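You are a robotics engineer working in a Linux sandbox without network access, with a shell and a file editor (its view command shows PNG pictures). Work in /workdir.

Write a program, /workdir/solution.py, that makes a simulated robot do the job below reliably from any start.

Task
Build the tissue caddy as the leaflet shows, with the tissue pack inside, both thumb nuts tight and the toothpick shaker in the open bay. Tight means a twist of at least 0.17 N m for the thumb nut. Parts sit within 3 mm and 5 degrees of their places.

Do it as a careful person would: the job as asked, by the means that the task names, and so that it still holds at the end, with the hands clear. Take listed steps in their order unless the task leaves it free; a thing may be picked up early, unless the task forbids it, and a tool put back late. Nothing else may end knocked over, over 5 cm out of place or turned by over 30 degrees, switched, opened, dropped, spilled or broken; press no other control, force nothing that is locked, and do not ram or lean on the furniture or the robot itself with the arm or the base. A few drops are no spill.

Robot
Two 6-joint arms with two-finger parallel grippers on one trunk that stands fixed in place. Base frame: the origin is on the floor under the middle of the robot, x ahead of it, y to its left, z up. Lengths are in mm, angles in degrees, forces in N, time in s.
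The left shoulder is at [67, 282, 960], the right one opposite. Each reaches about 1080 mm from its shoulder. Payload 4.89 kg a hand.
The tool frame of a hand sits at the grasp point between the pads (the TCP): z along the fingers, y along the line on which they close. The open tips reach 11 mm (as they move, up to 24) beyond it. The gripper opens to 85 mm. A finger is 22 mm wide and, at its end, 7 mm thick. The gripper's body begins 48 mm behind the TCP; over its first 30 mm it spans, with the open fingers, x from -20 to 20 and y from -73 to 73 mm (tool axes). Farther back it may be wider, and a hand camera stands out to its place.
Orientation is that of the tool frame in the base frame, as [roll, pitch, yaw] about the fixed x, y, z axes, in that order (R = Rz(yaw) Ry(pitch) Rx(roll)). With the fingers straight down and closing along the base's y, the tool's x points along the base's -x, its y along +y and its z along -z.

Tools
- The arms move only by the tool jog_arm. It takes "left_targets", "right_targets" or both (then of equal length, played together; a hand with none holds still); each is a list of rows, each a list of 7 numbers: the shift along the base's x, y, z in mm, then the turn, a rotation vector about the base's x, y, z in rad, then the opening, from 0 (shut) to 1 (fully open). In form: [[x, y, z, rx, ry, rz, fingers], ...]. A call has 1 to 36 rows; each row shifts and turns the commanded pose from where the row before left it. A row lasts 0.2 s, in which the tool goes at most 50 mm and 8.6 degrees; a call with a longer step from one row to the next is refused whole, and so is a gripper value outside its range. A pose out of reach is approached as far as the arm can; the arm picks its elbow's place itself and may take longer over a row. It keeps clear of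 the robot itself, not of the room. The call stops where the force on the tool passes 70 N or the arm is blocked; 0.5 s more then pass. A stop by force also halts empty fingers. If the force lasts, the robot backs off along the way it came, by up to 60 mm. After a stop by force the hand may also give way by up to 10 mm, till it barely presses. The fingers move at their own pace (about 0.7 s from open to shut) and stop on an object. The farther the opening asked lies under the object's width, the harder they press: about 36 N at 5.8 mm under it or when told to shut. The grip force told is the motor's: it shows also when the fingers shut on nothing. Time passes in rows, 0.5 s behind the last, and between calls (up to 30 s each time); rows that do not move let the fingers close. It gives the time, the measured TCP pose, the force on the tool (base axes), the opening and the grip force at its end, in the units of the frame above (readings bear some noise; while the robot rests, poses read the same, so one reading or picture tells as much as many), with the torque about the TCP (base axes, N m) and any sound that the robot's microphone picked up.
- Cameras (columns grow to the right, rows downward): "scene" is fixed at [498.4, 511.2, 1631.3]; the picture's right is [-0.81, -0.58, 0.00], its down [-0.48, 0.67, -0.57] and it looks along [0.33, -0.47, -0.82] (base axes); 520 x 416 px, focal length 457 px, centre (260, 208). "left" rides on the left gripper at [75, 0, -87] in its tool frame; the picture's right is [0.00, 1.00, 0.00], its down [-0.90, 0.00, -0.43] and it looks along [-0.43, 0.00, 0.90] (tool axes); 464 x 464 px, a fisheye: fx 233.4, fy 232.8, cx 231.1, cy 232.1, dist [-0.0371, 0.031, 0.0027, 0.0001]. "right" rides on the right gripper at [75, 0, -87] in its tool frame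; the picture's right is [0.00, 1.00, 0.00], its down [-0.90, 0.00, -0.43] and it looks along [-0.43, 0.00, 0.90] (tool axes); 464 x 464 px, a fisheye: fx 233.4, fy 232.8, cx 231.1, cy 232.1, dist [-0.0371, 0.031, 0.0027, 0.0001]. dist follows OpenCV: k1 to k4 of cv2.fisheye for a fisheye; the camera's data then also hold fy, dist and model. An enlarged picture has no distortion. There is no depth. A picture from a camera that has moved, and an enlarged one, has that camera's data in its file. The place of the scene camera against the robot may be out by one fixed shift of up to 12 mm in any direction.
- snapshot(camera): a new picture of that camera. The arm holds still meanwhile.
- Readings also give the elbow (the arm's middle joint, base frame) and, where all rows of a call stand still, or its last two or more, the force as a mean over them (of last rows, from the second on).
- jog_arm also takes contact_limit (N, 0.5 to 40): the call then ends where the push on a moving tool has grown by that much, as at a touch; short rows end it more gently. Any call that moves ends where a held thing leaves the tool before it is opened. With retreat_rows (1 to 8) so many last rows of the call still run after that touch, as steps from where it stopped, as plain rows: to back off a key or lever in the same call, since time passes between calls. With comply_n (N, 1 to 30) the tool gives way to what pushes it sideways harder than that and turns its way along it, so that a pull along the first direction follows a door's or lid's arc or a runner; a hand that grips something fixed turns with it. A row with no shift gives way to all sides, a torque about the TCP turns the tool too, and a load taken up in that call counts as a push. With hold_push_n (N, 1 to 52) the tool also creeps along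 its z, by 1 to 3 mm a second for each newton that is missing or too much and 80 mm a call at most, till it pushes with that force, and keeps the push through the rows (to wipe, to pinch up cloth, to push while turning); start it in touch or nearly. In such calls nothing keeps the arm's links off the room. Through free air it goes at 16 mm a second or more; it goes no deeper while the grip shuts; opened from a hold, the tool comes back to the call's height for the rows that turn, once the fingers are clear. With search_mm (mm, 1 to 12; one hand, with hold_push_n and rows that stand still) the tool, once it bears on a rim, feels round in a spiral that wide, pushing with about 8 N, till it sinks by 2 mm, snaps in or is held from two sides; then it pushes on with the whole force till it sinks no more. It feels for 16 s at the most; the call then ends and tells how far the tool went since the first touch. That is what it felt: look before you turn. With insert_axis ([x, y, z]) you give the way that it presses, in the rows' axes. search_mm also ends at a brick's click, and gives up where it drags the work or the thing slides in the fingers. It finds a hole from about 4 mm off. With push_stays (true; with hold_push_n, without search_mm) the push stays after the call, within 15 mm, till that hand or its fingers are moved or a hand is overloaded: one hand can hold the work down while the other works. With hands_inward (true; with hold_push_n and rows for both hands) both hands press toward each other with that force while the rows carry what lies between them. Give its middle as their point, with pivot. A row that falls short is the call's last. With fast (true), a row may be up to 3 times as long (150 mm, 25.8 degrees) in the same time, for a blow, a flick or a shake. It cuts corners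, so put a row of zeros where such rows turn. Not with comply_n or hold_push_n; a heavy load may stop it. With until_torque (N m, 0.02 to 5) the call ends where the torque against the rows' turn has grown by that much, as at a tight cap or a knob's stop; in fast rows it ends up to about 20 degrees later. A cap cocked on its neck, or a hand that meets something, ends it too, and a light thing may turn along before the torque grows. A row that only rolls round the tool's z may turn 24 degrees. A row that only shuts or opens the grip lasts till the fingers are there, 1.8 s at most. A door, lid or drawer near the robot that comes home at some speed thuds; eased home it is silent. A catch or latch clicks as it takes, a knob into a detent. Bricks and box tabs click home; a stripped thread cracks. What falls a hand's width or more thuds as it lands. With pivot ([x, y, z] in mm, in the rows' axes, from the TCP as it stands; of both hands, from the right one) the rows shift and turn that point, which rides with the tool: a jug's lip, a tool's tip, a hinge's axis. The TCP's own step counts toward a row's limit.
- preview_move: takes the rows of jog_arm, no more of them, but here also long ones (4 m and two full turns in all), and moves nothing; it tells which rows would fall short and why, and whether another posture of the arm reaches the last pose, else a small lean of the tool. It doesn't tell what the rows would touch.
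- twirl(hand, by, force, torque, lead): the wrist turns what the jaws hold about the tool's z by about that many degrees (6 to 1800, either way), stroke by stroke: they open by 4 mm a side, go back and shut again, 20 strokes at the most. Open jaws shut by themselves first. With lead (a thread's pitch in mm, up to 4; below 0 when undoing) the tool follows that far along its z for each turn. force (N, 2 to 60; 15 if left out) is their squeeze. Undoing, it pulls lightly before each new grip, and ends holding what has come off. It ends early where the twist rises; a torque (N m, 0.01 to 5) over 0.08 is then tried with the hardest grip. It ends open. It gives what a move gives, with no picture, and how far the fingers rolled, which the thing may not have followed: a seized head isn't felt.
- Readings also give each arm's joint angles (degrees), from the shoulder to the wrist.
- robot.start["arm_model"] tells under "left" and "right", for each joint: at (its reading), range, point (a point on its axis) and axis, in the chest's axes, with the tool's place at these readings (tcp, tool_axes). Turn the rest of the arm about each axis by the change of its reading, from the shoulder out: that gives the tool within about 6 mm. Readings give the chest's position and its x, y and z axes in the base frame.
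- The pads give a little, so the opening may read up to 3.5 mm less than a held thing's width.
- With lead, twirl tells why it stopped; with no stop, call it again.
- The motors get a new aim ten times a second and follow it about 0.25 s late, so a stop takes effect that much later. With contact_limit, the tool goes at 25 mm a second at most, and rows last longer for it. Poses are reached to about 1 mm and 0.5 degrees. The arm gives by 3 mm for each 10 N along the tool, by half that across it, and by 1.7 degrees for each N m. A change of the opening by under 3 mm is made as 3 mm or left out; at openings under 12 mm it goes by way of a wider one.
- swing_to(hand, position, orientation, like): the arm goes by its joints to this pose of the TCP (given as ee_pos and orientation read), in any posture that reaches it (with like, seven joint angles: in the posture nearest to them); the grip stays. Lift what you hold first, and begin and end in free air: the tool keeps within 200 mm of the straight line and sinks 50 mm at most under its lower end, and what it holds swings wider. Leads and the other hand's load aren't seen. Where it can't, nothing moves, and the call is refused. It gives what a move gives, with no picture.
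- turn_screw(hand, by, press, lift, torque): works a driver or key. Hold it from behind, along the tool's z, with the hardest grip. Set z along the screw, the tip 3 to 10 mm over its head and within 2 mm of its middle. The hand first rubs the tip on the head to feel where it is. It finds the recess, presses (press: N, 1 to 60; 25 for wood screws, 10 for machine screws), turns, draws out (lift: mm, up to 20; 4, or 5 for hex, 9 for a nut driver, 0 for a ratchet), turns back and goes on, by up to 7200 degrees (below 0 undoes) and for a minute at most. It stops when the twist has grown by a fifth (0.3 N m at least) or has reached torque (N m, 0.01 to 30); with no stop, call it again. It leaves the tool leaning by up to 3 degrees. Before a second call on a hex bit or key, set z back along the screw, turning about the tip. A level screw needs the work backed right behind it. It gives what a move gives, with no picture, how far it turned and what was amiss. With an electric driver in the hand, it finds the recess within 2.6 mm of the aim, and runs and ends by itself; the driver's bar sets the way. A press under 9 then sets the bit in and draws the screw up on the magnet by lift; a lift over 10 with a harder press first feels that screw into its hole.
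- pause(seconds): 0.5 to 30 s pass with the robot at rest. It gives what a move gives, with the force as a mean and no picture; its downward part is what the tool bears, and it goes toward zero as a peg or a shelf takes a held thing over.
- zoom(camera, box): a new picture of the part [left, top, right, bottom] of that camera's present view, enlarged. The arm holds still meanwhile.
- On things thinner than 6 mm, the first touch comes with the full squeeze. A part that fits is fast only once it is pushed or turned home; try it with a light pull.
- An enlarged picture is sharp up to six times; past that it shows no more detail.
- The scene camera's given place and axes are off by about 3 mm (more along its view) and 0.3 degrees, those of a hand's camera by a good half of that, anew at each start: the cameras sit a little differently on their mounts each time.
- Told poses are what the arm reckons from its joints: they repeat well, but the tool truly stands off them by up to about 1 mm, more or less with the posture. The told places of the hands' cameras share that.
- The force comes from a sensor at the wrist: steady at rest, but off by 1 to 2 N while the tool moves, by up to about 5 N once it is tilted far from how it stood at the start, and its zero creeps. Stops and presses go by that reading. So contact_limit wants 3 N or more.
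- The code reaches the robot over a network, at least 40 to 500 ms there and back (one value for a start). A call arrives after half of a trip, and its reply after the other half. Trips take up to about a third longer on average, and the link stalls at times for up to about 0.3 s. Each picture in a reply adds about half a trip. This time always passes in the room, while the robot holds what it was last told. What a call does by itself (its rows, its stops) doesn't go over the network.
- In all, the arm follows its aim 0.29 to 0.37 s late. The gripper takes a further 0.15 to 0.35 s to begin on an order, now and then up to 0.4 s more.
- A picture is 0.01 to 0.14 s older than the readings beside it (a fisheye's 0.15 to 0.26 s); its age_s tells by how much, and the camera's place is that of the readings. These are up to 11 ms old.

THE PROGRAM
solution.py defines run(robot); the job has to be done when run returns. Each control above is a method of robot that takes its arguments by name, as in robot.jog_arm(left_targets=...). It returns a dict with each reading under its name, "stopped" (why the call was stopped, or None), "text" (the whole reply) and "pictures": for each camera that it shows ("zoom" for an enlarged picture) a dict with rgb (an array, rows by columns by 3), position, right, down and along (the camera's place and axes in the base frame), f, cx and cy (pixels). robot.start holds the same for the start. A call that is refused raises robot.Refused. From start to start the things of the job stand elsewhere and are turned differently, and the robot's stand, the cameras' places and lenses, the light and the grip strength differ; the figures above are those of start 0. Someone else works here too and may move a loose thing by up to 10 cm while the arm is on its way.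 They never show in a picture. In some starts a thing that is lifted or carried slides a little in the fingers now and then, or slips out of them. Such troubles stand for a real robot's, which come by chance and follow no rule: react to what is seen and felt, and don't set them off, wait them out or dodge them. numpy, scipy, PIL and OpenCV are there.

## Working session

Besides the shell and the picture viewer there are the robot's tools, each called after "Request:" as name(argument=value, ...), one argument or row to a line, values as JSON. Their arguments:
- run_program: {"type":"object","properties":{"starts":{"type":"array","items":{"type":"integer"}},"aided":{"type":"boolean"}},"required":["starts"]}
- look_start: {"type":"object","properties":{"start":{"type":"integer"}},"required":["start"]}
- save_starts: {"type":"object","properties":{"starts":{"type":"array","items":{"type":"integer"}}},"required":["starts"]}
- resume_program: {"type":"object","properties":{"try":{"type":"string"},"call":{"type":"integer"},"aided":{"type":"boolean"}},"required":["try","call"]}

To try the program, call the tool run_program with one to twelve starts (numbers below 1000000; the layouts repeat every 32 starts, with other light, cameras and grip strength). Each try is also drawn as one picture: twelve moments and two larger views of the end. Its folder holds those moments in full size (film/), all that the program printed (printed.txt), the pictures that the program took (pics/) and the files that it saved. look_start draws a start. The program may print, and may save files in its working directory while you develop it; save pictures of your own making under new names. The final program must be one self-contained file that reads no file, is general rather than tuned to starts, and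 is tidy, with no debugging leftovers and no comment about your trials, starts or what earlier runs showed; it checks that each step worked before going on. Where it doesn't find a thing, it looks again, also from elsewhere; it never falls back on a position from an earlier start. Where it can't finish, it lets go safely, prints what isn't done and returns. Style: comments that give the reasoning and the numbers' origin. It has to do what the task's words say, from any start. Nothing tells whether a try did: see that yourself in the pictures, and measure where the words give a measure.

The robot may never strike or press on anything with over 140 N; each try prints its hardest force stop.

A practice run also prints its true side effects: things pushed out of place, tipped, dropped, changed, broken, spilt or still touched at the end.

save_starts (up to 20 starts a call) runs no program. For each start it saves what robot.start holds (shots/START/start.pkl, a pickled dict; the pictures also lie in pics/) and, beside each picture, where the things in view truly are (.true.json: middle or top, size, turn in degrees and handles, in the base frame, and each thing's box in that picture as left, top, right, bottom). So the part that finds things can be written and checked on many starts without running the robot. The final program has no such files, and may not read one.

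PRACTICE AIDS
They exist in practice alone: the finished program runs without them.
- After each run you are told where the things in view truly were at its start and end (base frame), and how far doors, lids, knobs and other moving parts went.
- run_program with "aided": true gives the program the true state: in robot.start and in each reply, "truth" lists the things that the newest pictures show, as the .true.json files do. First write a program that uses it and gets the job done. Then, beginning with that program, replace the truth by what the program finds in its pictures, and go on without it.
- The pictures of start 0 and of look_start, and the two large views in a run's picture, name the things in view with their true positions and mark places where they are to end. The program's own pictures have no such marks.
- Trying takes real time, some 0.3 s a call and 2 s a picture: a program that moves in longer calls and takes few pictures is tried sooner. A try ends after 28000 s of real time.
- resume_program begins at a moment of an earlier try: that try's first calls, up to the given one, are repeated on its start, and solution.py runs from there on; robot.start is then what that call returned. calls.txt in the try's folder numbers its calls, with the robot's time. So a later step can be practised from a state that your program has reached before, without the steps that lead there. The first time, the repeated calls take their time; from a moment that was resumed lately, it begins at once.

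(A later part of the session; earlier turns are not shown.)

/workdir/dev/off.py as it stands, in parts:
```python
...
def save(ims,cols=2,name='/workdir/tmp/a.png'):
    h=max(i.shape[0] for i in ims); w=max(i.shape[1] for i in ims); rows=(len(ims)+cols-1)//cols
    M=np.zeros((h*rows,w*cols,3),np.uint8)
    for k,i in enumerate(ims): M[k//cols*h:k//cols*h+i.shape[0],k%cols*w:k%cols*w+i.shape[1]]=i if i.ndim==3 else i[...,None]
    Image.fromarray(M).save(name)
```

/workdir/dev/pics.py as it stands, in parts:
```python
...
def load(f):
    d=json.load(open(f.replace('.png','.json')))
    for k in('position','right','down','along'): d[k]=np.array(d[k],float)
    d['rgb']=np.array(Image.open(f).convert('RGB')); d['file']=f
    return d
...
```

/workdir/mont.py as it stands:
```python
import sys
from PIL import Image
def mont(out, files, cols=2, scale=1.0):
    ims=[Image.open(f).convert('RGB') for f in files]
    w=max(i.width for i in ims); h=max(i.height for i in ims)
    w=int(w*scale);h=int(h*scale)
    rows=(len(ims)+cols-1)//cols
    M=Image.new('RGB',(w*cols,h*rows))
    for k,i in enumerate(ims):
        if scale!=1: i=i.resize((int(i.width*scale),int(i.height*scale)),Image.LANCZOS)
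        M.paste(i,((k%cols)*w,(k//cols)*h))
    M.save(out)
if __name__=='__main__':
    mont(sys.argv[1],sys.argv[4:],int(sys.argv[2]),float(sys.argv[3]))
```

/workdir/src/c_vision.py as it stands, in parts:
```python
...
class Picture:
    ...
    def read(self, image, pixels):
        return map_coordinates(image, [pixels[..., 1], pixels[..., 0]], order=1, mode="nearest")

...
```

View /workdir/tmp/a.png

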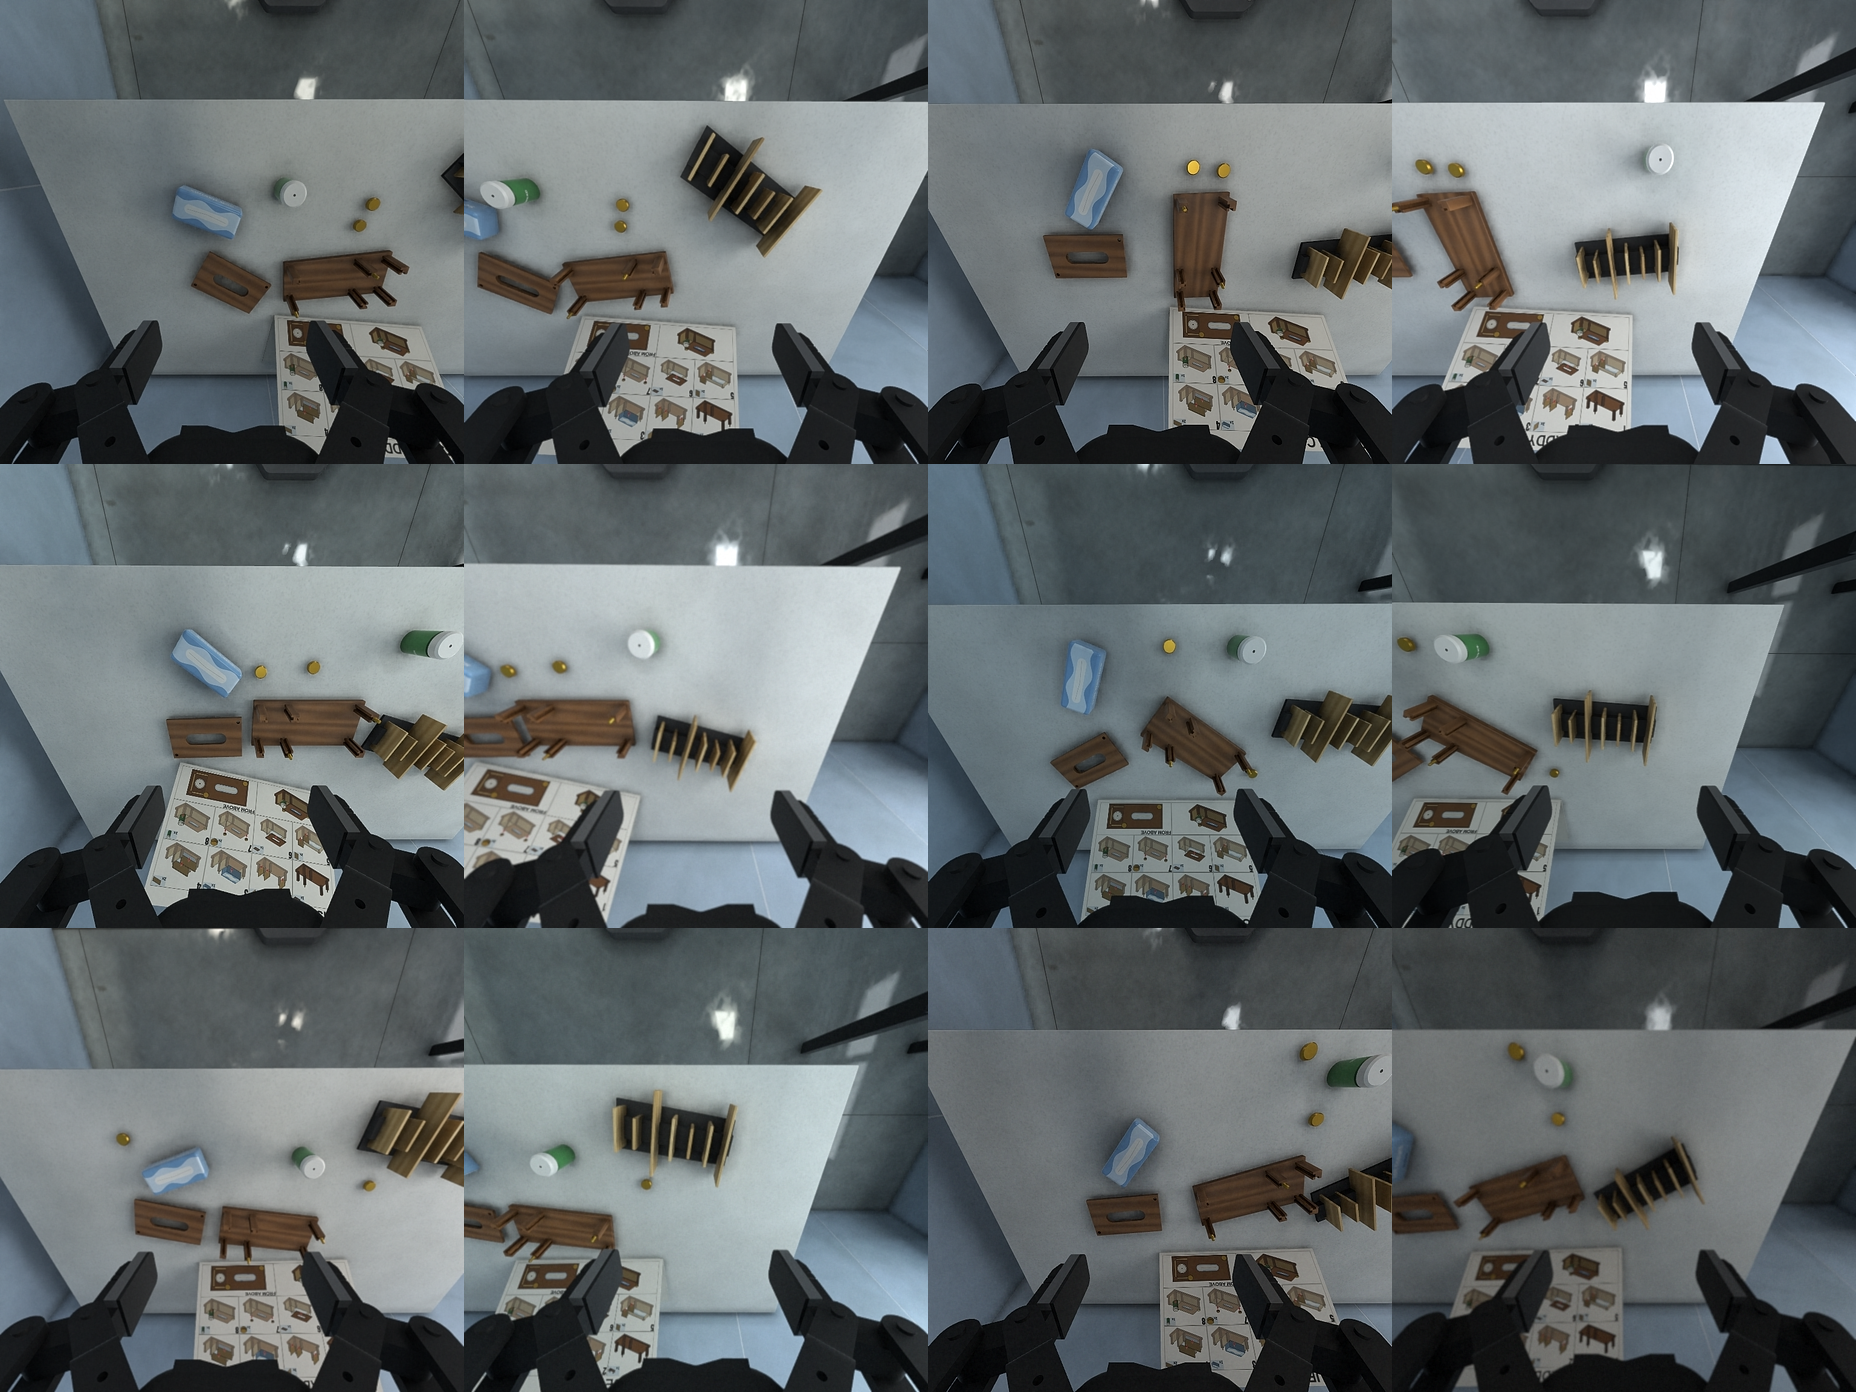

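```bash
cd /workdir; ls; cat src/a_geometry.py src/b_parts.py
```

```text
dev
mont.py
pics
runs
shots
solution.py
src
start0
tmp
"""Builds the tissue caddy that the leaflet shows."""
import math

import cv2
import numpy as np
from scipy.ndimage import gaussian_filter1d, map_coordinates
from scipy.optimize import least_squares
from scipy.spatial import ConvexHull
from scipy.spatial.transform import Rotation

# --------------------------------------------------------------------------------------------
# Poses are 4 x 4 matrices; lengths are in mm and angles in degrees.
# --------------------------------------------------------------------------------------------

X, Y, Z = np.eye(3)
inv = np.linalg.inv


class Trouble(Exception):
    """A step didn't work; the text says which."""


def unit(v):
    return v / np.maximum(np.linalg.norm(v, axis=-1, keepdims=True), 1e-12)


def dots(a, b):
    return (a * b).sum(-1)


def wrap(angle):
    return (angle + 180) % 360 - 180


def shift(x=0.0, y=0.0, z=0.0):
    pose = np.eye(4)
    pose[:3, 3] = x, y, z
    return pose


def turn(vector):
    """The turn about a vector, by its length."""
    pose = np.eye(4)
    pose[:3, :3] = cv2.Rodrigues(np.radians(np.asarray(vector, float)))[0]
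    return pose


def place(x, y, z, yaw=0.0):
    return shift(x, y, z) @ turn(Z * yaw)


def nudge(step):
    """The pose of six numbers: a shift and a turn vector."""
    return shift(*step[:3]) @ turn(step[3:])


def steps_of(pose):
    """The six numbers of a pose, as nudge takes them."""
    return np.r_[pose[:3, 3], Rotation.from_matrix(pose[:3, :3]).as_rotvec(degrees=True)]


def carry(pose, points):
    return np.asarray(points, float) @ pose[:3, :3].T + pose[:3, 3]


def yaw_of(pose):
    return math.degrees(math.atan2(pose[1, 0], pose[0, 0]))


def heading(yaw):
    return turn(Z * yaw)[:3, 0]


def angle_between(a, b):
    return math.degrees(math.acos(np.clip(unit(a) @ unit(b), -1, 1)))


def distance(a, b):
    return float(np.linalg.norm(a[:3, 3] - b[:3, 3]))


DOWN = turn(Y * 180)  # fingers straight down, closing along y, the camera on the -x side


def hand_pose(position, yaw=0.0, lean=(0.0, 0.0, 0.0)):
    """Fingers down, turned by yaw and then leaned by a level turn vector."""
    return shift(*position) @ turn(lean) @ turn(Z * yaw) @ DOWN


def yaw_and_lean(pose):
    """Undoes hand_pose."""
    axis = np.cross(-Z, pose[:3, 2])
    lean = unit(axis) * angle_between(-Z, pose[:3, 2])
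    return yaw_of(turn(-lean) @ pose @ DOWN), lean


class Piece:
    """A convex solid: the hull of some corners, swollen by a rounding radius."""

    def __init__(self, corners, colour=None, radius=0.0):
        self.corners, self.colour, self.radius = np.asarray(corners, float), colour, radius
        self.hull = ConvexHull(self.corners)
        self.planes = np.unique(self.hull.equations.round(5), axis=0) - [0, 0, 0, radius]

    def edge_samples(self, pitch):
        """Points on the edges, each with the edge's direction and its two faces' normals."""
        normals, samples = self.hull.equations[:, :3], []
        for face, others in enumerate(self.hull.neighbors):
            for k, other in enumerate(others):
                if other > face and normals[face] @ normals[other] < 0.9999:
                    a, b = self.corners[np.delete(self.hull.simplices[face], k)]
                    count = max(1, round(np.linalg.norm(b - a) / pitch))
                    samples += [(a + (b - a) * (i + 0.5) / count, unit(b - a),
                                 normals[face], normals[other]) for i in range(count)]
        return np.array(samples)

    def entry(self, origin, rays):
        """At which multiple of each ray the solid begins; inf for rays that miss it."""
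        slope = rays @ self.planes[:, :3].T
        slope[np.abs(slope) < 1e-9] = 1e-9
        at = -(self.planes[:, :3] @ origin + self.planes[:, 3]) / slope
        first = np.where(slope < 0, at, -np.inf).max(-1)
        last = np.where(slope > 0, at, np.inf).min(-1)
        return np.where((first < last) & (last > 0), first, np.inf)

    def gap(self, points):
        """A lower bound on the points' distances from the solid; below 0 inside it."""
        return (points @ self.planes[:, :3].T + self.planes[:, 3]).max(-1)


def block(xs, ys, zs, colour=None, radius=0.0):
    spans = [(min(span) + radius, max(span) - radius) for span in (xs, ys, zs)]
    return Piece([(x, y, z) for x in spans[0] for y in spans[1] for z in spans[2]], colour, radius)


def lathe(profile, colour=None, at=(0.0, 0.0), sides=24):
    """A round solid about an upright axis, from (radius, height) pairs."""
    angles = np.arange(sides) * 2 * np.pi / sides
    return Piece([(at[0] + r * math.cos(a), at[1] + r * math.sin(a), z)
                  for r, z in profile for a in angles], colour)


class Shape:
    """A thing made of convex pieces, with samples on the edges of those that have a colour."""

    def __init__(self, pieces, pitch=4.0):
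        self.pieces = pieces
        self.corners = np.concatenate([piece.corners for piece in pieces])
        sampled = [(piece, piece.edge_samples(pitch)) for piece in pieces if piece.colour]
        if sampled:
            self.edges = np.concatenate([edges for _, edges in sampled])
            self.colours = np.concatenate([[p.colour] * len(edges) for p, edges in sampled])
            self.radii = np.concatenate([[p.radius] * len(edges) for p, edges in sampled])

    def entry(self, pose, origin, rays):
        origin, rays = carry(inv(pose), origin), rays @ pose[:3, :3]
        return np.min([piece.entry(origin, rays) for piece in self.pieces], axis=0)

    def gap(self, pose, points):
        points = carry(inv(pose), points)
        return np.min([piece.gap(points) for piece in self.pieces], axis=0)


# --------------------------------------------------------------------------------------------
# The kit and the gripper, as measured in close pictures and by touch. Each shape has its origin
# in the middle of its underside and x along its length.
# --------------------------------------------------------------------------------------------

TABLE = 740.0
FLOOR, RIM, STUD_TIP = 16.0, 78.0, 95.0  # the frame's base, posts and studs end at these heights
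POST_XS, POST_Y = (-105.0, 45.0, 105.0), 40.0
STUDS = ((-105.0, -40.0), (45.0, 40.0))
PANEL_HEIGHT, PANEL_LENGTHS = 61.5, {"cross": 71.0, "long": 141.0, "short": 51.0}
RACK_FLOOR, RACK_PITCH = 8.0, 32.0
LID_THICKNESS, LID_REST = 8.0, 12.0
PACK_HEIGHT, NUT_HEIGHT, SHAKER_HEIGHT = 50.0, 15.0, 86.0

FRAME = Shape(
    [block((-119, 119), (-54, 54), (0, FLOOR), "walnut", 1.5)]
    + [block((x - 8, x + 8), (y - 8, y + 8), (FLOOR - 1, RIM), "walnut", 0.6)
       for x in POST_XS for y in (-POST_Y, POST_Y)]
    + [lathe([(3, RIM), (3, STUD_TIP - 2), (2.2, STUD_TIP)], None, at, 8) for at in STUDS])
PANELS = {kind: Shape([block((-length / 2, length / 2), (-2.5, 2.5), (0, PANEL_HEIGHT), "pine", 0.6)], 2.5)
          for kind, length in PANEL_LENGTHS.items()}
RACK = Shape([block((-45, 45), (-112, 112), (0, RACK_FLOOR)),
              block((-20, 20), (-112, 112), (0, 26))])
LID = Shape([block((-83, 83), (14, 50), (0, LID_THICKNESS), "walnut"),
             block((-83, 83), (-50, -14), (0, LID_THICKNESS), "walnut"),
             block((-83, -36), (-50, 50), (0, LID_THICKNESS), "walnut"),
             block((36, 83), (-50, 50), (0, LID_THICKNESS), "walnut")])
PACK = Shape([block((-61, 61), (-28, 28), (0, PACK_HEIGHT), "blue", 4.0)])
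NUT = Shape([lathe([(10.5, 3), (11.5, 4), (11.5, 14), (10.3, NUT_HEIGHT)], "brass"),
             lathe([(7, 0), (7, 4)], "brass", sides=12)], 6.0)
SHAKER = Shape([lathe([(19, 0), (19, 70)], "green"),
                lathe([(20, 68), (20, 83), (17, SHAKER_HEIGHT)])], 3.0)

CAMERA_ON_HAND = shift(75, 0, -87) @ turn(Y * -25.5) @ turn(Z * 90)  # right, down, along


def tip_reach(width):
    """How far the fingertips lie beyond the TCP: 11 mm open and 24 mm shut, on an arc between."""
    return 24.2 - 13.2 * (max(width - 8, 0) / 77) ** 2


def gripper(width):
    """The hand in its tool frame, a little oversize: pads, links and body."""
    tip, half, pieces = tip_reach(width), width / 2, []
    for side in (-1, 1):
        pieces.append(block((-11, 11), (side * half, side * (half + 7.5)), (tip - 38, tip)))
        pieces.append(Piece([(sx * x, side * y, z) for sx in (-1, 1) for x, y, z in (
            (9, half + 7, tip - 16), (9, half + 13, tip - 20), (14, half + 20, tip - 42),
            (20, half + 3, tip - 44), (14, half + 33, tip - 58), (14, 70, -78), (20, 5, -78))]))
    return Shape(pieces + [block((-38, 38), (-45, 45), (-300, -60)), block((-20, 20), (-40, 40), (-60, -48))])
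```

```bash
cd /workdir; cat src/c_vision.py src/d_arm.py
```

```text
# --------------------------------------------------------------------------------------------
# Seeing: colours, and outlines of known shapes
# --------------------------------------------------------------------------------------------

def ramp(value, start, end):
    return np.clip((value - start) / (end - start), 0, 1)


def log_colour(rgb):
    return np.log(rgb.astype(np.float32) + 4)


class Picture:
    """An undistorted picture with its camera's pose and the solids that may hide things in it."""

    def __init__(self, data, white, mount=np.eye(4), blockers=()):
        self.rgb, self.f = data["rgb"], data["f"]
        self.centre = np.array([data["cx"], data["cy"]]) - 0.5  # told from the pixels' corner
        self.size = np.array(self.rgb.shape[1::-1])
        self.told = shift(*data["position"])
        axes = np.column_stack([data["right"], data["down"], data["along"]])
        self.told[:3, :3] = Rotation.from_matrix(axes).as_matrix()
        self.pose = self.told @ mount
        self.blockers = list(blockers)
        # Dividing by the table's colour takes out the camera's cast and the light's strength.
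        self.logs = log_colour(cv2.GaussianBlur(self.rgb.astype(np.float32), (0, 0), 0.7)) - white
        self.masks = {}

    @property
    def eye(self):
        return self.pose[:3, 3]

    def pixels(self, points, pose=None):
        local = carry(inv(self.pose if pose is None else pose), points)
        return self.centre + self.f * local[..., :2] / np.maximum(local[..., 2:], 1.0)

    def rays(self, pixels):
        flat = (np.asarray(pixels, float) - self.centre) / self.f
        return np.concatenate([flat, np.ones_like(flat[..., :1])], -1) @ self.pose[:3, :3].T

    def on_level(self, pixels, height):
        rays = self.rays(pixels)
        return self.eye + rays * (height - self.eye[2]) / rays[..., 2:]

    def holds(self, pixels, margin=1):
        return ((pixels >= margin) & (pixels <= self.size - 1 - margin)).all(-1)

    def mask(self, colour):
        """How well each pixel fits a part's colour, from 0 to 1."""
        if colour not in self.masks:
            red, green, blue = np.moveaxis(self.logs, -1, 0)
            warm, yellow = red - green, green - blue
            if colour == "walnut":
                fit = ramp(warm, 0.10, 0.22) * ramp(yellow - warm, 0.30, 0.16)
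            elif colour == "pine":
                fit = ramp(yellow, 0.12, 0.26) * ramp(warm, 0.0, 0.07) * ramp(yellow - warm, 0.04, 0.14)
                fit *= ramp(yellow, 0.95, 0.75)
            elif colour == "brass":
                fit = ramp(yellow, 0.55, 0.85) * ramp(warm, -0.02, 0.06)
            elif colour == "green":
                fit = ramp(-warm, 0.20, 0.40) * ramp(yellow, 0.10, 0.25)
            else:
                fit = ramp(blue - red, 0.12, 0.26) * ramp(green, -1.5, -1.1)
            self.masks[colour] = fit.astype(np.float32)
        return self.masks[colour]

    def read(self, image, pixels):
        return map_coordinates(image, [pixels[..., 1], pixels[..., 0]], order=1, mode="nearest")

    def hidden(self, points, others=()):
        """Which points lie behind a hand or one of the other things, given as (shape, pose)."""
        rays, hit = points - self.eye, np.zeros(points.shape[:-1], bool)
        for shape, pose in self.blockers + list(others):
            hit |= shape.entry(pose, self.eye, rays) < 1
        return hit

    def outline(self, shape, pose, others, width):
        """The shape's outline where it is in clear view for width pixels on both sides.

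        Gives the points (in the shape's frame), their pixels, outward normals and colours."""
        eye = carry(inv(pose), self.eye)
        points, along, face_a, face_b = np.moveaxis(shape.edges, 1, 0)
        rays = points - eye
        keep = (dots(rays, face_a) < 0) != (dots(rays, face_b) < 0)
        out = unit(np.cross(rays[keep], along[keep]))
        out *= np.sign(dots(out, (face_a + face_b)[keep]))[:, None]
        points, colours = points[keep] + out * shape.radii[keep, None], shape.colours[keep]
        pixel = np.linalg.norm(points - eye, axis=1, keepdims=True) / self.f
        world, world_out = carry(pose, points), out @ pose[:3, :3].T * pixel
        pixels = self.pixels(world)
        tangent = unit(self.pixels(carry(pose, points + along[keep] * 0.1)) - pixels)
        normals = tangent[:, ::-1] * [1, -1]
        normals *= np.sign(dots(normals, self.pixels(world + world_out) - pixels))[:, None]
        good = self.holds(pixels, width + 2) & ((world - self.eye) @ self.pose[:3, 2] > 20)
        for step in (-width, 1, width):
            beside = world + world_out * step
            good &= ~self.hidden(beside, others)
            if step > 0:
                good &= np.isinf(shape.entry(pose, self.eye, beside - self.eye))
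        return points[good], pixels[good], normals[good], colours[good]

    def read_colours(self, pixels, colours):
        """Each point's fit to its own colour; the points run along the first axis."""
        values = np.zeros(pixels.shape[:-1])
        for colour in set(colours):
            values[colours == colour] = self.read(self.mask(colour), pixels[colours == colour])
        return values

    def match_edges(self, shape, pose, others, width):
        """Finds the true edge within width pixels of each outline point.

        Gives the points that have one, the edge's pixels and normals, and the number tried."""
        points, pixels, normals, colours = self.outline(shape, pose, others, min(width, 5))
        if not len(points):
            return points, pixels, normals, 0
        offsets = np.arange(-width - 3, width + 3.1, 0.5)
        lines = pixels[:, None] + offsets[:, None] * normals[:, None]
        sideways = normals[:, None, ::-1] * [1, -1]
        # The colour mask tells which edge is the part's own: its colour inside, none outside.
        fit = sum(self.read_colours(lines + k * sideways, colours) for k in (-1, 0, 1)) / 3
        drop = np.zeros_like(fit)
        drop[:, 6:-6] = (fit[:, :-12] + fit[:, 2:-10] - fit[:, 10:-2] - fit[:, 12:]) / 2
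        # The plain picture's steepest step there tells where it is to a fraction of a pixel.
        slope = np.linalg.norm([
            gaussian_filter1d(sum(self.read(plane, lines + k * sideways) for k in (-1, 0, 1)), 1.6, order=1)
            for plane in np.moveaxis(self.rgb.astype(np.float32), -1, 0)], axis=0)
        peaks = (slope >= np.roll(slope, 1, 1)) & (slope >= np.roll(slope, -1, 1)) & (drop > 0.45)
        merit = peaks * drop * np.sqrt(slope) * (1 - 0.5 * np.abs(offsets) / width)
        rows, best = np.arange(len(points)), merit.argmax(1).clip(1, len(offsets) - 2)
        before, top, after = (slope[rows, best + k] for k in (-1, 0, 1))
        found = offsets[best] + 0.25 * (before - after) / np.minimum(before - 2 * top + after, -1e-6)
        good = merit[rows, best] > 0
        return points[good], (pixels + found[:, None] * normals)[good], normals[good], len(points)


class Fit:
    """A fitted pose, with the share and the number of outline points that lie on true edges."""

    def __init__(self, pose, share, count):
        self.pose, self.share, self.count = pose, share, count


ON_TABLE = np.array([30, 30, 0.7, 0.1, 0.1, 30])  # how loose each of a pose's six numbers is


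def fit_outline(shape, guess, pictures, loose=ON_TABLE, others=(), widths=(14, 7, 3, 2), about=np.eye(4)):
    """Moves a shape till its outline lies on the pictures' edges, searching ever more narrowly.

    loose gives the spread of the guess, in the frame about (given in the shape's frame)."""
    step, misses, tried = np.zeros(6), np.zeros(0), 0

    def posed(step):
        return guess @ about @ nudge(step) @ inv(about)

    for width in widths:
        matches = [picture.match_edges(shape, posed(step), others, width) for picture in pictures]

        def errors(step):
            pose = posed(step)
            return np.concatenate([dots(picture.pixels(carry(pose, points)) - pixels, normals)
                                   for picture, (points, pixels, normals, _) in zip(pictures, matches)])

        def weighed(step):
            # Far misses are other things' edges and count little. Neighbouring points share
            # their errors, so the guess is weighed as if a point were good to one pixel only.
            scale, error = 0.2 + width / 6, errors(step)
            return np.r_[np.sign(error) * scale * np.sqrt(np.log1p((error / scale) ** 2)), step / loose]

        step = least_squares(weighed, step, x_scale=np.minimum(loose, 1), max_nfev=20).x
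        misses, tried = np.abs(errors(step)), sum(match[3] for match in matches)
    count = int((misses < 1.3).sum())
    return Fit(posed(step), count / max(tried, 1), count)


def fit_mount(shape, guess, pictures, others):
    """Fits a camera's true seat on its hand to pictures of one resting thing from several sides.

    Gives the correction of the told camera pose and the thing's Fit."""
    # The told seat is out by about 2 mm and 0.2 degrees.
    loose, step = np.r_[30, 30, 0.3, 0.1, 0.1, 30, 2, 2, 2, 0.2, 0.2, 0.2], np.zeros(12)
    for width in (12, 6, 3, 2):
        matches = [picture.match_edges(shape, guess @ nudge(step[:6]), others, width) for picture in pictures]

        def weighed(step):
            pose, mount, scale = guess @ nudge(step[:6]), nudge(step[6:]), 0.2 + width / 6
            error = np.concatenate([
                dots(picture.pixels(carry(pose, points), picture.told @ mount) - pixels, normals)
                for picture, (points, pixels, normals, _) in zip(pictures, matches)])
            return np.r_[np.sign(error) * scale * np.sqrt(np.log1p((error / scale) ** 2)), step / loose]

        step = least_squares(weighed, step, x_scale=np.minimum(loose, 1), max_nfev=20).x
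        for picture in pictures:
            picture.pose = picture.told @ nudge(step[6:])
    return nudge(step[6:]), fit_outline(shape, guess @ nudge(step[:6]), pictures, others=others, widths=(2,))


# --------------------------------------------------------------------------------------------
# An arm with its gripper and camera
# --------------------------------------------------------------------------------------------

class Arm:
    ROW_SHIFT, ROW_TURN, ROWS = 48.0, 8.4, 36  # just inside what jog_arm takes
    WRIST_RANGE = 168.0  # the last joint ends at 175 degrees

    def __init__(self, link, name):
        self.link, self.name = link, name
        self.side = 1 if name == "left" else -1
        self.opening = self.width
        self.mount, self.white = np.eye(4), None
        # The arm's lengths, from its model: the shoulder, elbow and first wrist axes are parallel.
        model = link.state["arm_model"][name]
        points, across = np.array(model["point"]), np.array(model["axis"][1])
        flat = points - np.outer(points @ across, across)
        self.base = points[0] + link.state["chest position"]
        self.offset = (points[6] - points[0]) @ across
        self.span = np.linalg.norm(flat[3] - flat[1]) + np.linalg.norm(flat[4] - flat[3])
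        self.wrist = np.linalg.norm(np.cross(flat[6] - flat[4], model["axis"][6]))
        self.hand = (np.array(model["tcp"]) - points[5]) @ np.array(model["tool_axes"])[:, 2]

    @property
    def pose(self):
        pose = shift(*self.link.state[self.name + "_ee_pos"])
        angles = self.link.state[self.name + "_orientation"]
        pose[:3, :3] = Rotation.from_euler("xyz", angles, degrees=True).as_matrix()
        return pose

    @property
    def width(self):
        return self.link.state[self.name + "_gripper_width"]

    @property
    def force(self):
        return np.array(self.link.state[self.name + "_contact_force"])

    @property
    def torque(self):
        return np.array(self.link.state[self.name + "_torque"])

    def posture(self, pose):
        """For a tool pose: the reach to spare, the last joint's angle and the arm's bearing."""
        centre = pose[:3, 3] - self.hand * pose[:3, 2] - self.base
        radius = max(math.hypot(*centre[:2]), abs(self.offset) + 1)
        bearing = math.degrees(math.atan2(centre[1], centre[0]) - math.asin(self.offset / radius))
        across = heading(bearing + 90)
        link = unit(np.cross(pose[:3, 2], across))
        spare = self.span - np.linalg.norm(centre - self.wrist * link - self.offset * across)
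        roll = math.degrees(math.atan2(link @ pose[:3, 1], -link @ pose[:3, 0]))
        return spare, roll, bearing

    def reaches(self, pose, spare=8.0):
        reach, roll, _ = self.posture(pose)
        return reach >= spare and abs(roll) <= self.WRIST_RANGE

    def outward(self, point):
        return unit((np.asarray(point) - self.base) * [1, 1, 0])

    def drawn_in(self, pose, spare=8.0):
        """The pose, drawn toward the shoulder as far as it takes to be in reach."""
        for _ in range(8):
            lack = spare - self.posture(pose)[0]
            if lack < 0.2:
                break
            pose = shift(*(-lack * self.outward(pose[:3, 3]))) @ pose
        return pose

    def between(self, start, end, speed, turn_speed):
        """Poses for the rows of a straight move that turns the way the wrist allows."""
        ends = []
        for pose in (start, end):
            yaw, lean = yaw_and_lean(pose)
            _, roll, bearing = self.posture(pose)
            ends.append(np.r_[pose[:3, 3], bearing - roll + wrap(yaw - bearing + roll), lean])
        change = ends[1] - ends[0]
        count = max(1, math.ceil(np.linalg.norm(change[:3]) / speed),
                    math.ceil((abs(change[3]) + np.linalg.norm(change[4:])) / turn_speed))
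        shares = np.arange(1, count + 1) / count
        if count > 2:  # half-length first and last rows keep a held thing from being jerked
            shares = np.r_[(np.arange(count) + 0.5) / count, 1]
        rows = [ends[0] + change * share for share in shares]
        return [self.drawn_in(hand_pose(row[:3], row[3], row[4:]), 2.0) for row in rows]

    def move(self, *goals, speed=42.0, rest=0, **options):
        """Goes through the goals in straight lines, at speed mm a row; gives why it stopped."""
        poses = [self.pose]
        for goal in goals:
            poses += self.between(poses[-1], goal, speed, self.ROW_TURN * 0.95)
        rows = []
        for before, after in zip(poses, poses[1:]):
            step = np.r_[after[:3, 3] - before[:3, 3], steps_of(after @ inv(before))[3:]]
            parts = math.ceil(max(np.linalg.norm(step[:3]) / self.ROW_SHIFT,
                                  np.linalg.norm(step[3:]) / self.ROW_TURN, 1))
            rows += [np.r_[step[:3], np.radians(step[3:])] / parts] * parts
        return self.jog(rows + [np.zeros(6)] * rest, **options)

    def jog(self, rows, **options):
        rows = [[*map(float, row), min(1.0, max(0.0, self.opening / 85))] for row in rows]
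        for first in range(0, len(rows), self.ROWS):
            reply = self.link.call("jog_arm", **{self.name + "_targets": rows[first:first + self.ROWS]}, **options)
            if reply["stopped"]:
                return reply["stopped"]
        return None

    def settle(self, goal, shift_error=0.25, turn_error=0.12):
        """Takes out what a move leaves over, which can be 1 mm and 0.5 degrees."""
        for _ in range(4):
            error = steps_of(inv(goal) @ self.pose)
            if np.linalg.norm(error[:3]) < shift_error and np.linalg.norm(error[3:]) < turn_error:
                break
            self.move(goal, rest=2)

    def set_opening(self, opening):
        self.opening = opening
        self.jog([np.zeros(6)] * 2)
        return self.width

    def photograph(self, points, others=(), margin=8):
        """An enlarged picture from the hand's camera that takes in the points."""
        local = carry(inv(self.pose @ CAMERA_ON_HAND), points)
        lens = self.link.state["lenses"][self.name]
        angles = np.arctan2(np.linalg.norm(local[:, :2], axis=1), local[:, 2])
        pixels = unit(local[:, :2]) * angles[:, None] * lens["f"] + [lens["cx"], lens["cy"]]
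        # Beyond 0.8 rad from the axis an undistorted picture is stretched too much to be of use.
        low, high = (np.clip(edge, 45, 419) for edge in (pixels.min(0) - margin, pixels.max(0) + margin))
        half = max(39.0, *(high - low) / 2)  # no sharper past six times
        middle = np.clip((low + high) / 2, 45 + half, 419 - half)
        box = [int(round(value)) for value in (*(middle - half), *(middle + half))]
        data = self.link.call("zoom", camera=self.name, box=box)["pictures"]["zoom"]
        hand = (gripper(self.width), self.pose)
        return Picture(data, self.white, self.mount, [hand, *others])


class Link:
    """The robot, with its latest readings."""

    def __init__(self, robot):
        self.robot, self.state = robot, dict(robot.start)
        self.state["lenses"] = robot.start["pictures"]

    def call(self, name, **arguments):
        reply = getattr(self.robot, name)(**arguments)
        self.state.update(reply)
        return reply
```

```bash
cd /workdir; ls dev runs shots; cat dev/dbg.py dev/off.py; cat dev/pics.py; nproc; free -g
```

```text
dev:
dbg.py
e1.py
e2.py
e3.py
e4.py
geo1.py
off.py
pics.py
xlib.py

runs:
002_start0
004_start0
005_start8
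006_start12
007_start12
008_start12
009_start12
010_start12
011_start12
012_start12
013_start12
014_start15
014_start2
014_start3
014_start4
014_start8
014_start9

shots:
0
1
10
11
12
13
14
15
2
3
32
33
34
35
4
5
6
7
8
9
import pickle, time
np.set_printoptions(precision=2, suppress=True, linewidth=170)
PICS=[]
def keep(tag,p,**k):
    PICS.append(dict(tag=tag,rgb=p.rgb,f=p.f,centre=p.centre,told=p.told,pose=p.pose,**k)); return p
def dump(): pickle.dump(PICS,open('log.pkl','wb'))
def show(a,tag=''):
    L=a.link.state; h=a.name
    print(f"{tag} {h} t={L['t']}",L[h+'_ee_pos'],L[h+'_orientation'],'F',L[h+'_contact_force'],'T',L[h+'_torque'],'w',L[h+'_gripper_width'],L[h+'_gripper_force'],'stop',L['stopped'])
def truths(link,name):
    return [place(t['centre'][0],t['centre'][1],t['foot_top_z'][0],t['yaw']) for t in link.state['truth'] if t['name']==name]
def sp(T): return f"({T[0,3]:.2f},{T[1,3]:.2f},{T[2,3]:.2f}) yaw {yaw_of(T):.2f} tilt {angle_between(T[:3,2],Z):.2f}"
def note(r):
    print('   TEXT:',' | '.join(l for l in r['text'].split('\n') if not l.startswith(('left_','right_','chest','t:','left joints','right joints'))))
import glob,pickle,time,sys
for f in sorted(glob.glob('/workdir/src/[a-y]_*.py')): exec(compile(open(f).read(),f,'exec'))
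exec(open('/workdir/dev/dbg.py').read())
from PIL import Image
def mkpic(d,white=None,blockers=None):
    T=d['told']
    if white is None: white=d.get('white')
    p=Picture(dict(rgb=d['rgb'],f=d['f'],cx=d['centre'][0]+.5,cy=d['centre'][1]+.5,position=T[:3,3],right=T[:3,0],down=T[:3,1],along=T[:3,2]),white,inv(T)@d['pose'],[(gripper(d['w']),d['hand'])] if blockers is None else blockers)
    return p
def draw(p,items,scale=2,gam=.7):
    im=cv2.resize((255*(p.rgb/255.)**gam).astype(np.uint8),None,fx=scale,fy=scale,interpolation=cv2.INTER_CUBIC)
    def pt(q,c): cv2.circle(im,tuple(int(round(v*8)) for v in (q+.5)*scale-.5),8,c,-1,cv2.LINE_AA,3)
    for it in items:
        shape,pose=it[:2]; others=it[2] if len(it)>2 else ()
        for q in p.outline(shape,pose,others,3)[1]: pt(q,(255,0,0))
        for q in p.match_edges(shape,pose,others,2)[1]: pt(q,(0,255,0))
    return im
def wire(p,im,shape,pose,scale=2,c=(255,255,0)):
    for pc in shape.pieces:
        W=carry(pose,pc.edge_samples(3)[:,0]); W=W[(W-p.eye)@p.pose[:3,2]>10]
        for q in p.pixels(W):
            if abs(q).max()<3000: cv2.circle(im,tuple(int(v) for v in (q+.5)*scale),1,c,-1)
def save(ims,cols=2,name='/workdir/tmp/a.png'):
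    h=max(i.shape[0] for i in ims); w=max(i.shape[1] for i in ims); rows=(len(ims)+cols-1)//cols
    M=np.zeros((h*rows,w*cols,3),np.uint8)
    for k,i in enumerate(ims): M[k//cols*h:k//cols*h+i.shape[0],k%cols*w:k%cols*w+i.shape[1]]=i if i.ndim==3 else i[...,None]
    Image.fromarray(M).save(name)
import json,glob,numpy as np,cv2
from PIL import Image
def load(f):
    d=json.load(open(f.replace('.png','.json')))
    for k in('position','right','down','along'): d[k]=np.array(d[k],float)
    d['rgb']=np.array(Image.open(f).convert('RGB')); d['file']=f
    return d
def proj(p,P):
    d=P-p['position']; x,y,z=d@p['right'],d@p['down'],d@p['along']
    return np.stack([p['cx']+p['f']*x/z,p['cy']+p['f']*y/z],-1)
def rect(p,o,yaw,z,ur,vr,s=12,off=-0.5):
    a=np.radians(yaw); u=np.arange(ur[0]*s,ur[1]*s)/s; v=np.arange(vr[1]*s,vr[0]*s,-1)/s
    U,V=np.meshgrid(u,v)
    P=np.stack([o[0]+U*np.cos(a)-V*np.sin(a),o[1]+U*np.sin(a)+V*np.cos(a),U*0+z],-1)
    q=(proj(p,P)+off).astype(np.float32)
    return cv2.remap(p['rgb'],q[...,0],q[...,1],cv2.INTER_CUBIC)
2
               total        used        free      shared  buff/cache   available
Mem:               3           0           3           0           0           3
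Swap:              0           0           0
```

View /workdir/start0/pics/000_scene.png

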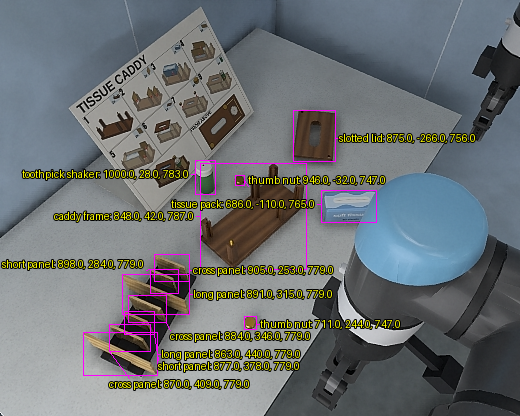

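```bash
cd /workdir; cat dev/e4.py; ls shots/0 shots/0/pics; cat shots/0/pics/000_scene.true.json | head -80; ls runs/007_start12/pics runs/014_start2 runs/014_start2/pics
```

```text
def run(robot):
    link=Link(robot); arms=[Arm(link,'left'),Arm(link,'right')]; T={}
    for a in arms:
        a.white=np.zeros(3); a.move(hand_pose((755,a.side*210,1110),0,(0,-7,0)),rest=1)
    for a in arms:
        p=a.photograph([(x,a.side*y,740) for x in (560,1060) for y in (-90,510)])
        for t in link.state['truth']: T[t['name'],tuple(t['centre'])]=t
        keep('survey',p,hand=a.pose,w=a.width,truth=T)
    link.call('snapshot',camera='scene')
    for t in link.state['truth']: T[t['name'],tuple(t['centre'])]=t
    print([(t['centre'],t['size'],t['yaw'],t['tilt']) for t in T.values() if t['name']=='leaflet'])
    dump()
shots/0:
pics
start.pkl

shots/0/pics:
000_left.json
000_left.png
000_left.true.json
000_right.json
000_right.png
000_right.true.json
000_scene.json
000_scene.png
000_scene.true.json
{"time_s": 0.0, "things": [{"name": "caddy frame", "centre": [848.0, 42.0, 787.0], "size": [238.0, 108.0, 95.0], "yaw": -98.0, "tilt": 0, "foot_top_z": [740.0, 835.0], "box": [200, 163, 306, 269]}, {"name": "cross panel", "centre": [905.0, 253.0, 779.0], "size": [71.0, 5.0, 62.0], "yaw": 13.0, "tilt": 0, "foot_top_z": [748.0, 809.0], "box": [154, 254, 189, 281]}, {"name": "cross panel", "centre": [884.0, 346.0, 779.0], "size": [71.0, 5.0, 62.0], "yaw": 13.0, "tilt": 0, "foot_top_z": [748.0, 809.0], "box": [128, 295, 166, 322]}, {"name": "cross panel", "centre": [870.0, 409.0, 779.0], "size": [71.0, 5.0, 62.0], "yaw": 13.0, "tilt": 0, "foot_top_z": [748.0, 809.0], "box": [109, 324, 150, 351]}, {"name": "long panel", "centre": [863.0, 440.0, 779.0], "size": [141.0, 5.0, 62.0], "yaw":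 13.0, "tilt": 0, "foot_top_z": [748.0, 809.0], "box": [83, 332, 157, 375]}, {"name": "long panel", "centre": [891.0, 315.0, 779.0], "size": [141.0, 5.0, 62.0], "yaw": 13.0, "tilt": 0, "foot_top_z": [748.0, 809.0], "box": [122, 274, 189, 314]}, {"name": "short panel", "centre": [898.0, 284.0, 779.0], "size": [51.0, 5.0, 62.0], "yaw": 13.0, "tilt": 0, "foot_top_z": [748.0, 809.0], "box": [150, 269, 178, 293]}, {"name": "short panel", "centre": [877.0, 378.0, 779.0], "size": [51.0, 5.0, 62.0], "yaw": 13.0, "tilt": 0, "foot_top_z": [748.0, 809.0], "box": [124, 311, 154, 334]}, {"name": "tissue pack", "centre": [686.0, -110.0, 765.0], "size": [122.0, 56.0, 50.0], "yaw": -141.0, "tilt": 0, "foot_top_z": [740.0, 790.0], "box": [321, 190, 376, 222]}, {"name": "slotted lid", "centre": [875.0, -266.0, 756.0], "size": [166.0, 100.0, 8.0], "yaw": -62.0, "tilt": 0, "foot_top_z": [752.0, 760.0], "box": [293, 110, 335, 161]}, {"name": "toothpick shaker", "centre": [1000.0, 28.0, 783.0], "size": [40.0, 40.0, 86.0], "yaw": 18.0, "tilt": 0, "foot_top_z": [740.0, 826.0], "box": [195, 160, 215, 194]}, {"name": "thumb nut", "centre": [711.0, 244.0, 747.0], "size": [23.0, 23.0, 15.0], "yaw": -73.0, "tilt": 0, "foot_top_z": [740.0, 755.0], "box": [244, 316, 256, 329]}, {"name": "thumb nut", "centre": [946.0, -32.0, 747.0], "size": [23.0, 23.0, 15.0], "yaw": -94.0, "tilt": 0, "foot_top_z": [740.0, 755.0], "box": [235, 175, 244, 185]}]}runs/007_start12/pics:
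000_left.json
000_left.png
000_right.json
000_right.png
000_scene.json
000_scene.png
002_zoom.json
002_zoom.png
005_zoom.json
005_zoom.png
008_zoom.json
008_zoom.png
010_zoom.json
010_zoom.png
013_zoom.json
013_zoom.png
016_zoom.json
016_zoom.png
019_zoom.json
019_zoom.png
023_zoom.json
023_zoom.png
026_zoom.json
026_zoom.png
029_zoom.json
029_zoom.png
031_zoom.json
031_zoom.png
034_zoom.json
034_zoom.png
037_zoom.json
037_zoom.png
040_zoom.json
040_zoom.png
043_zoom.json
043_zoom.png
046_zoom.json
046_zoom.png
049_zoom.json
049_zoom.png
051_zoom.json
051_zoom.png
053_zoom.json
053_zoom.png

runs/014_start2:
calls.txt
film
film.png
log.pkl
pics
printed.txt
solution.py

runs/014_start2/pics:
000_left.json
000_left.png
000_right.json
000_right.png
000_scene.json
000_scene.png
003_zoom.json
003_zoom.png
004_zoom.json
004_zoom.png
005_scene.json
005_scene.png
```

```bash
cd /workdir; cat > tmp/t.py <<'E'
exec(open('/workdir/dev/off.py').read())
ims=[]
for s in (2,4,9):
    L=pickle.load(open(f'runs/014_start{s}/log.pkl','rb'))
    ims+=[d['rgb'] for d in L]
save([ims[i] for i in (0,2,4,1,3,5)],3)
E
python3 tmp/t.py; cat runs/014_start*/printed.txt | cut -c1-200 | grep -v '^$' | head -20; python3 mont.py tmp/b.png 5 0.65 runs/007_start12/pics/0*_zoom.png
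```

```text
[]
[]
[]
[]
[]
[]
```

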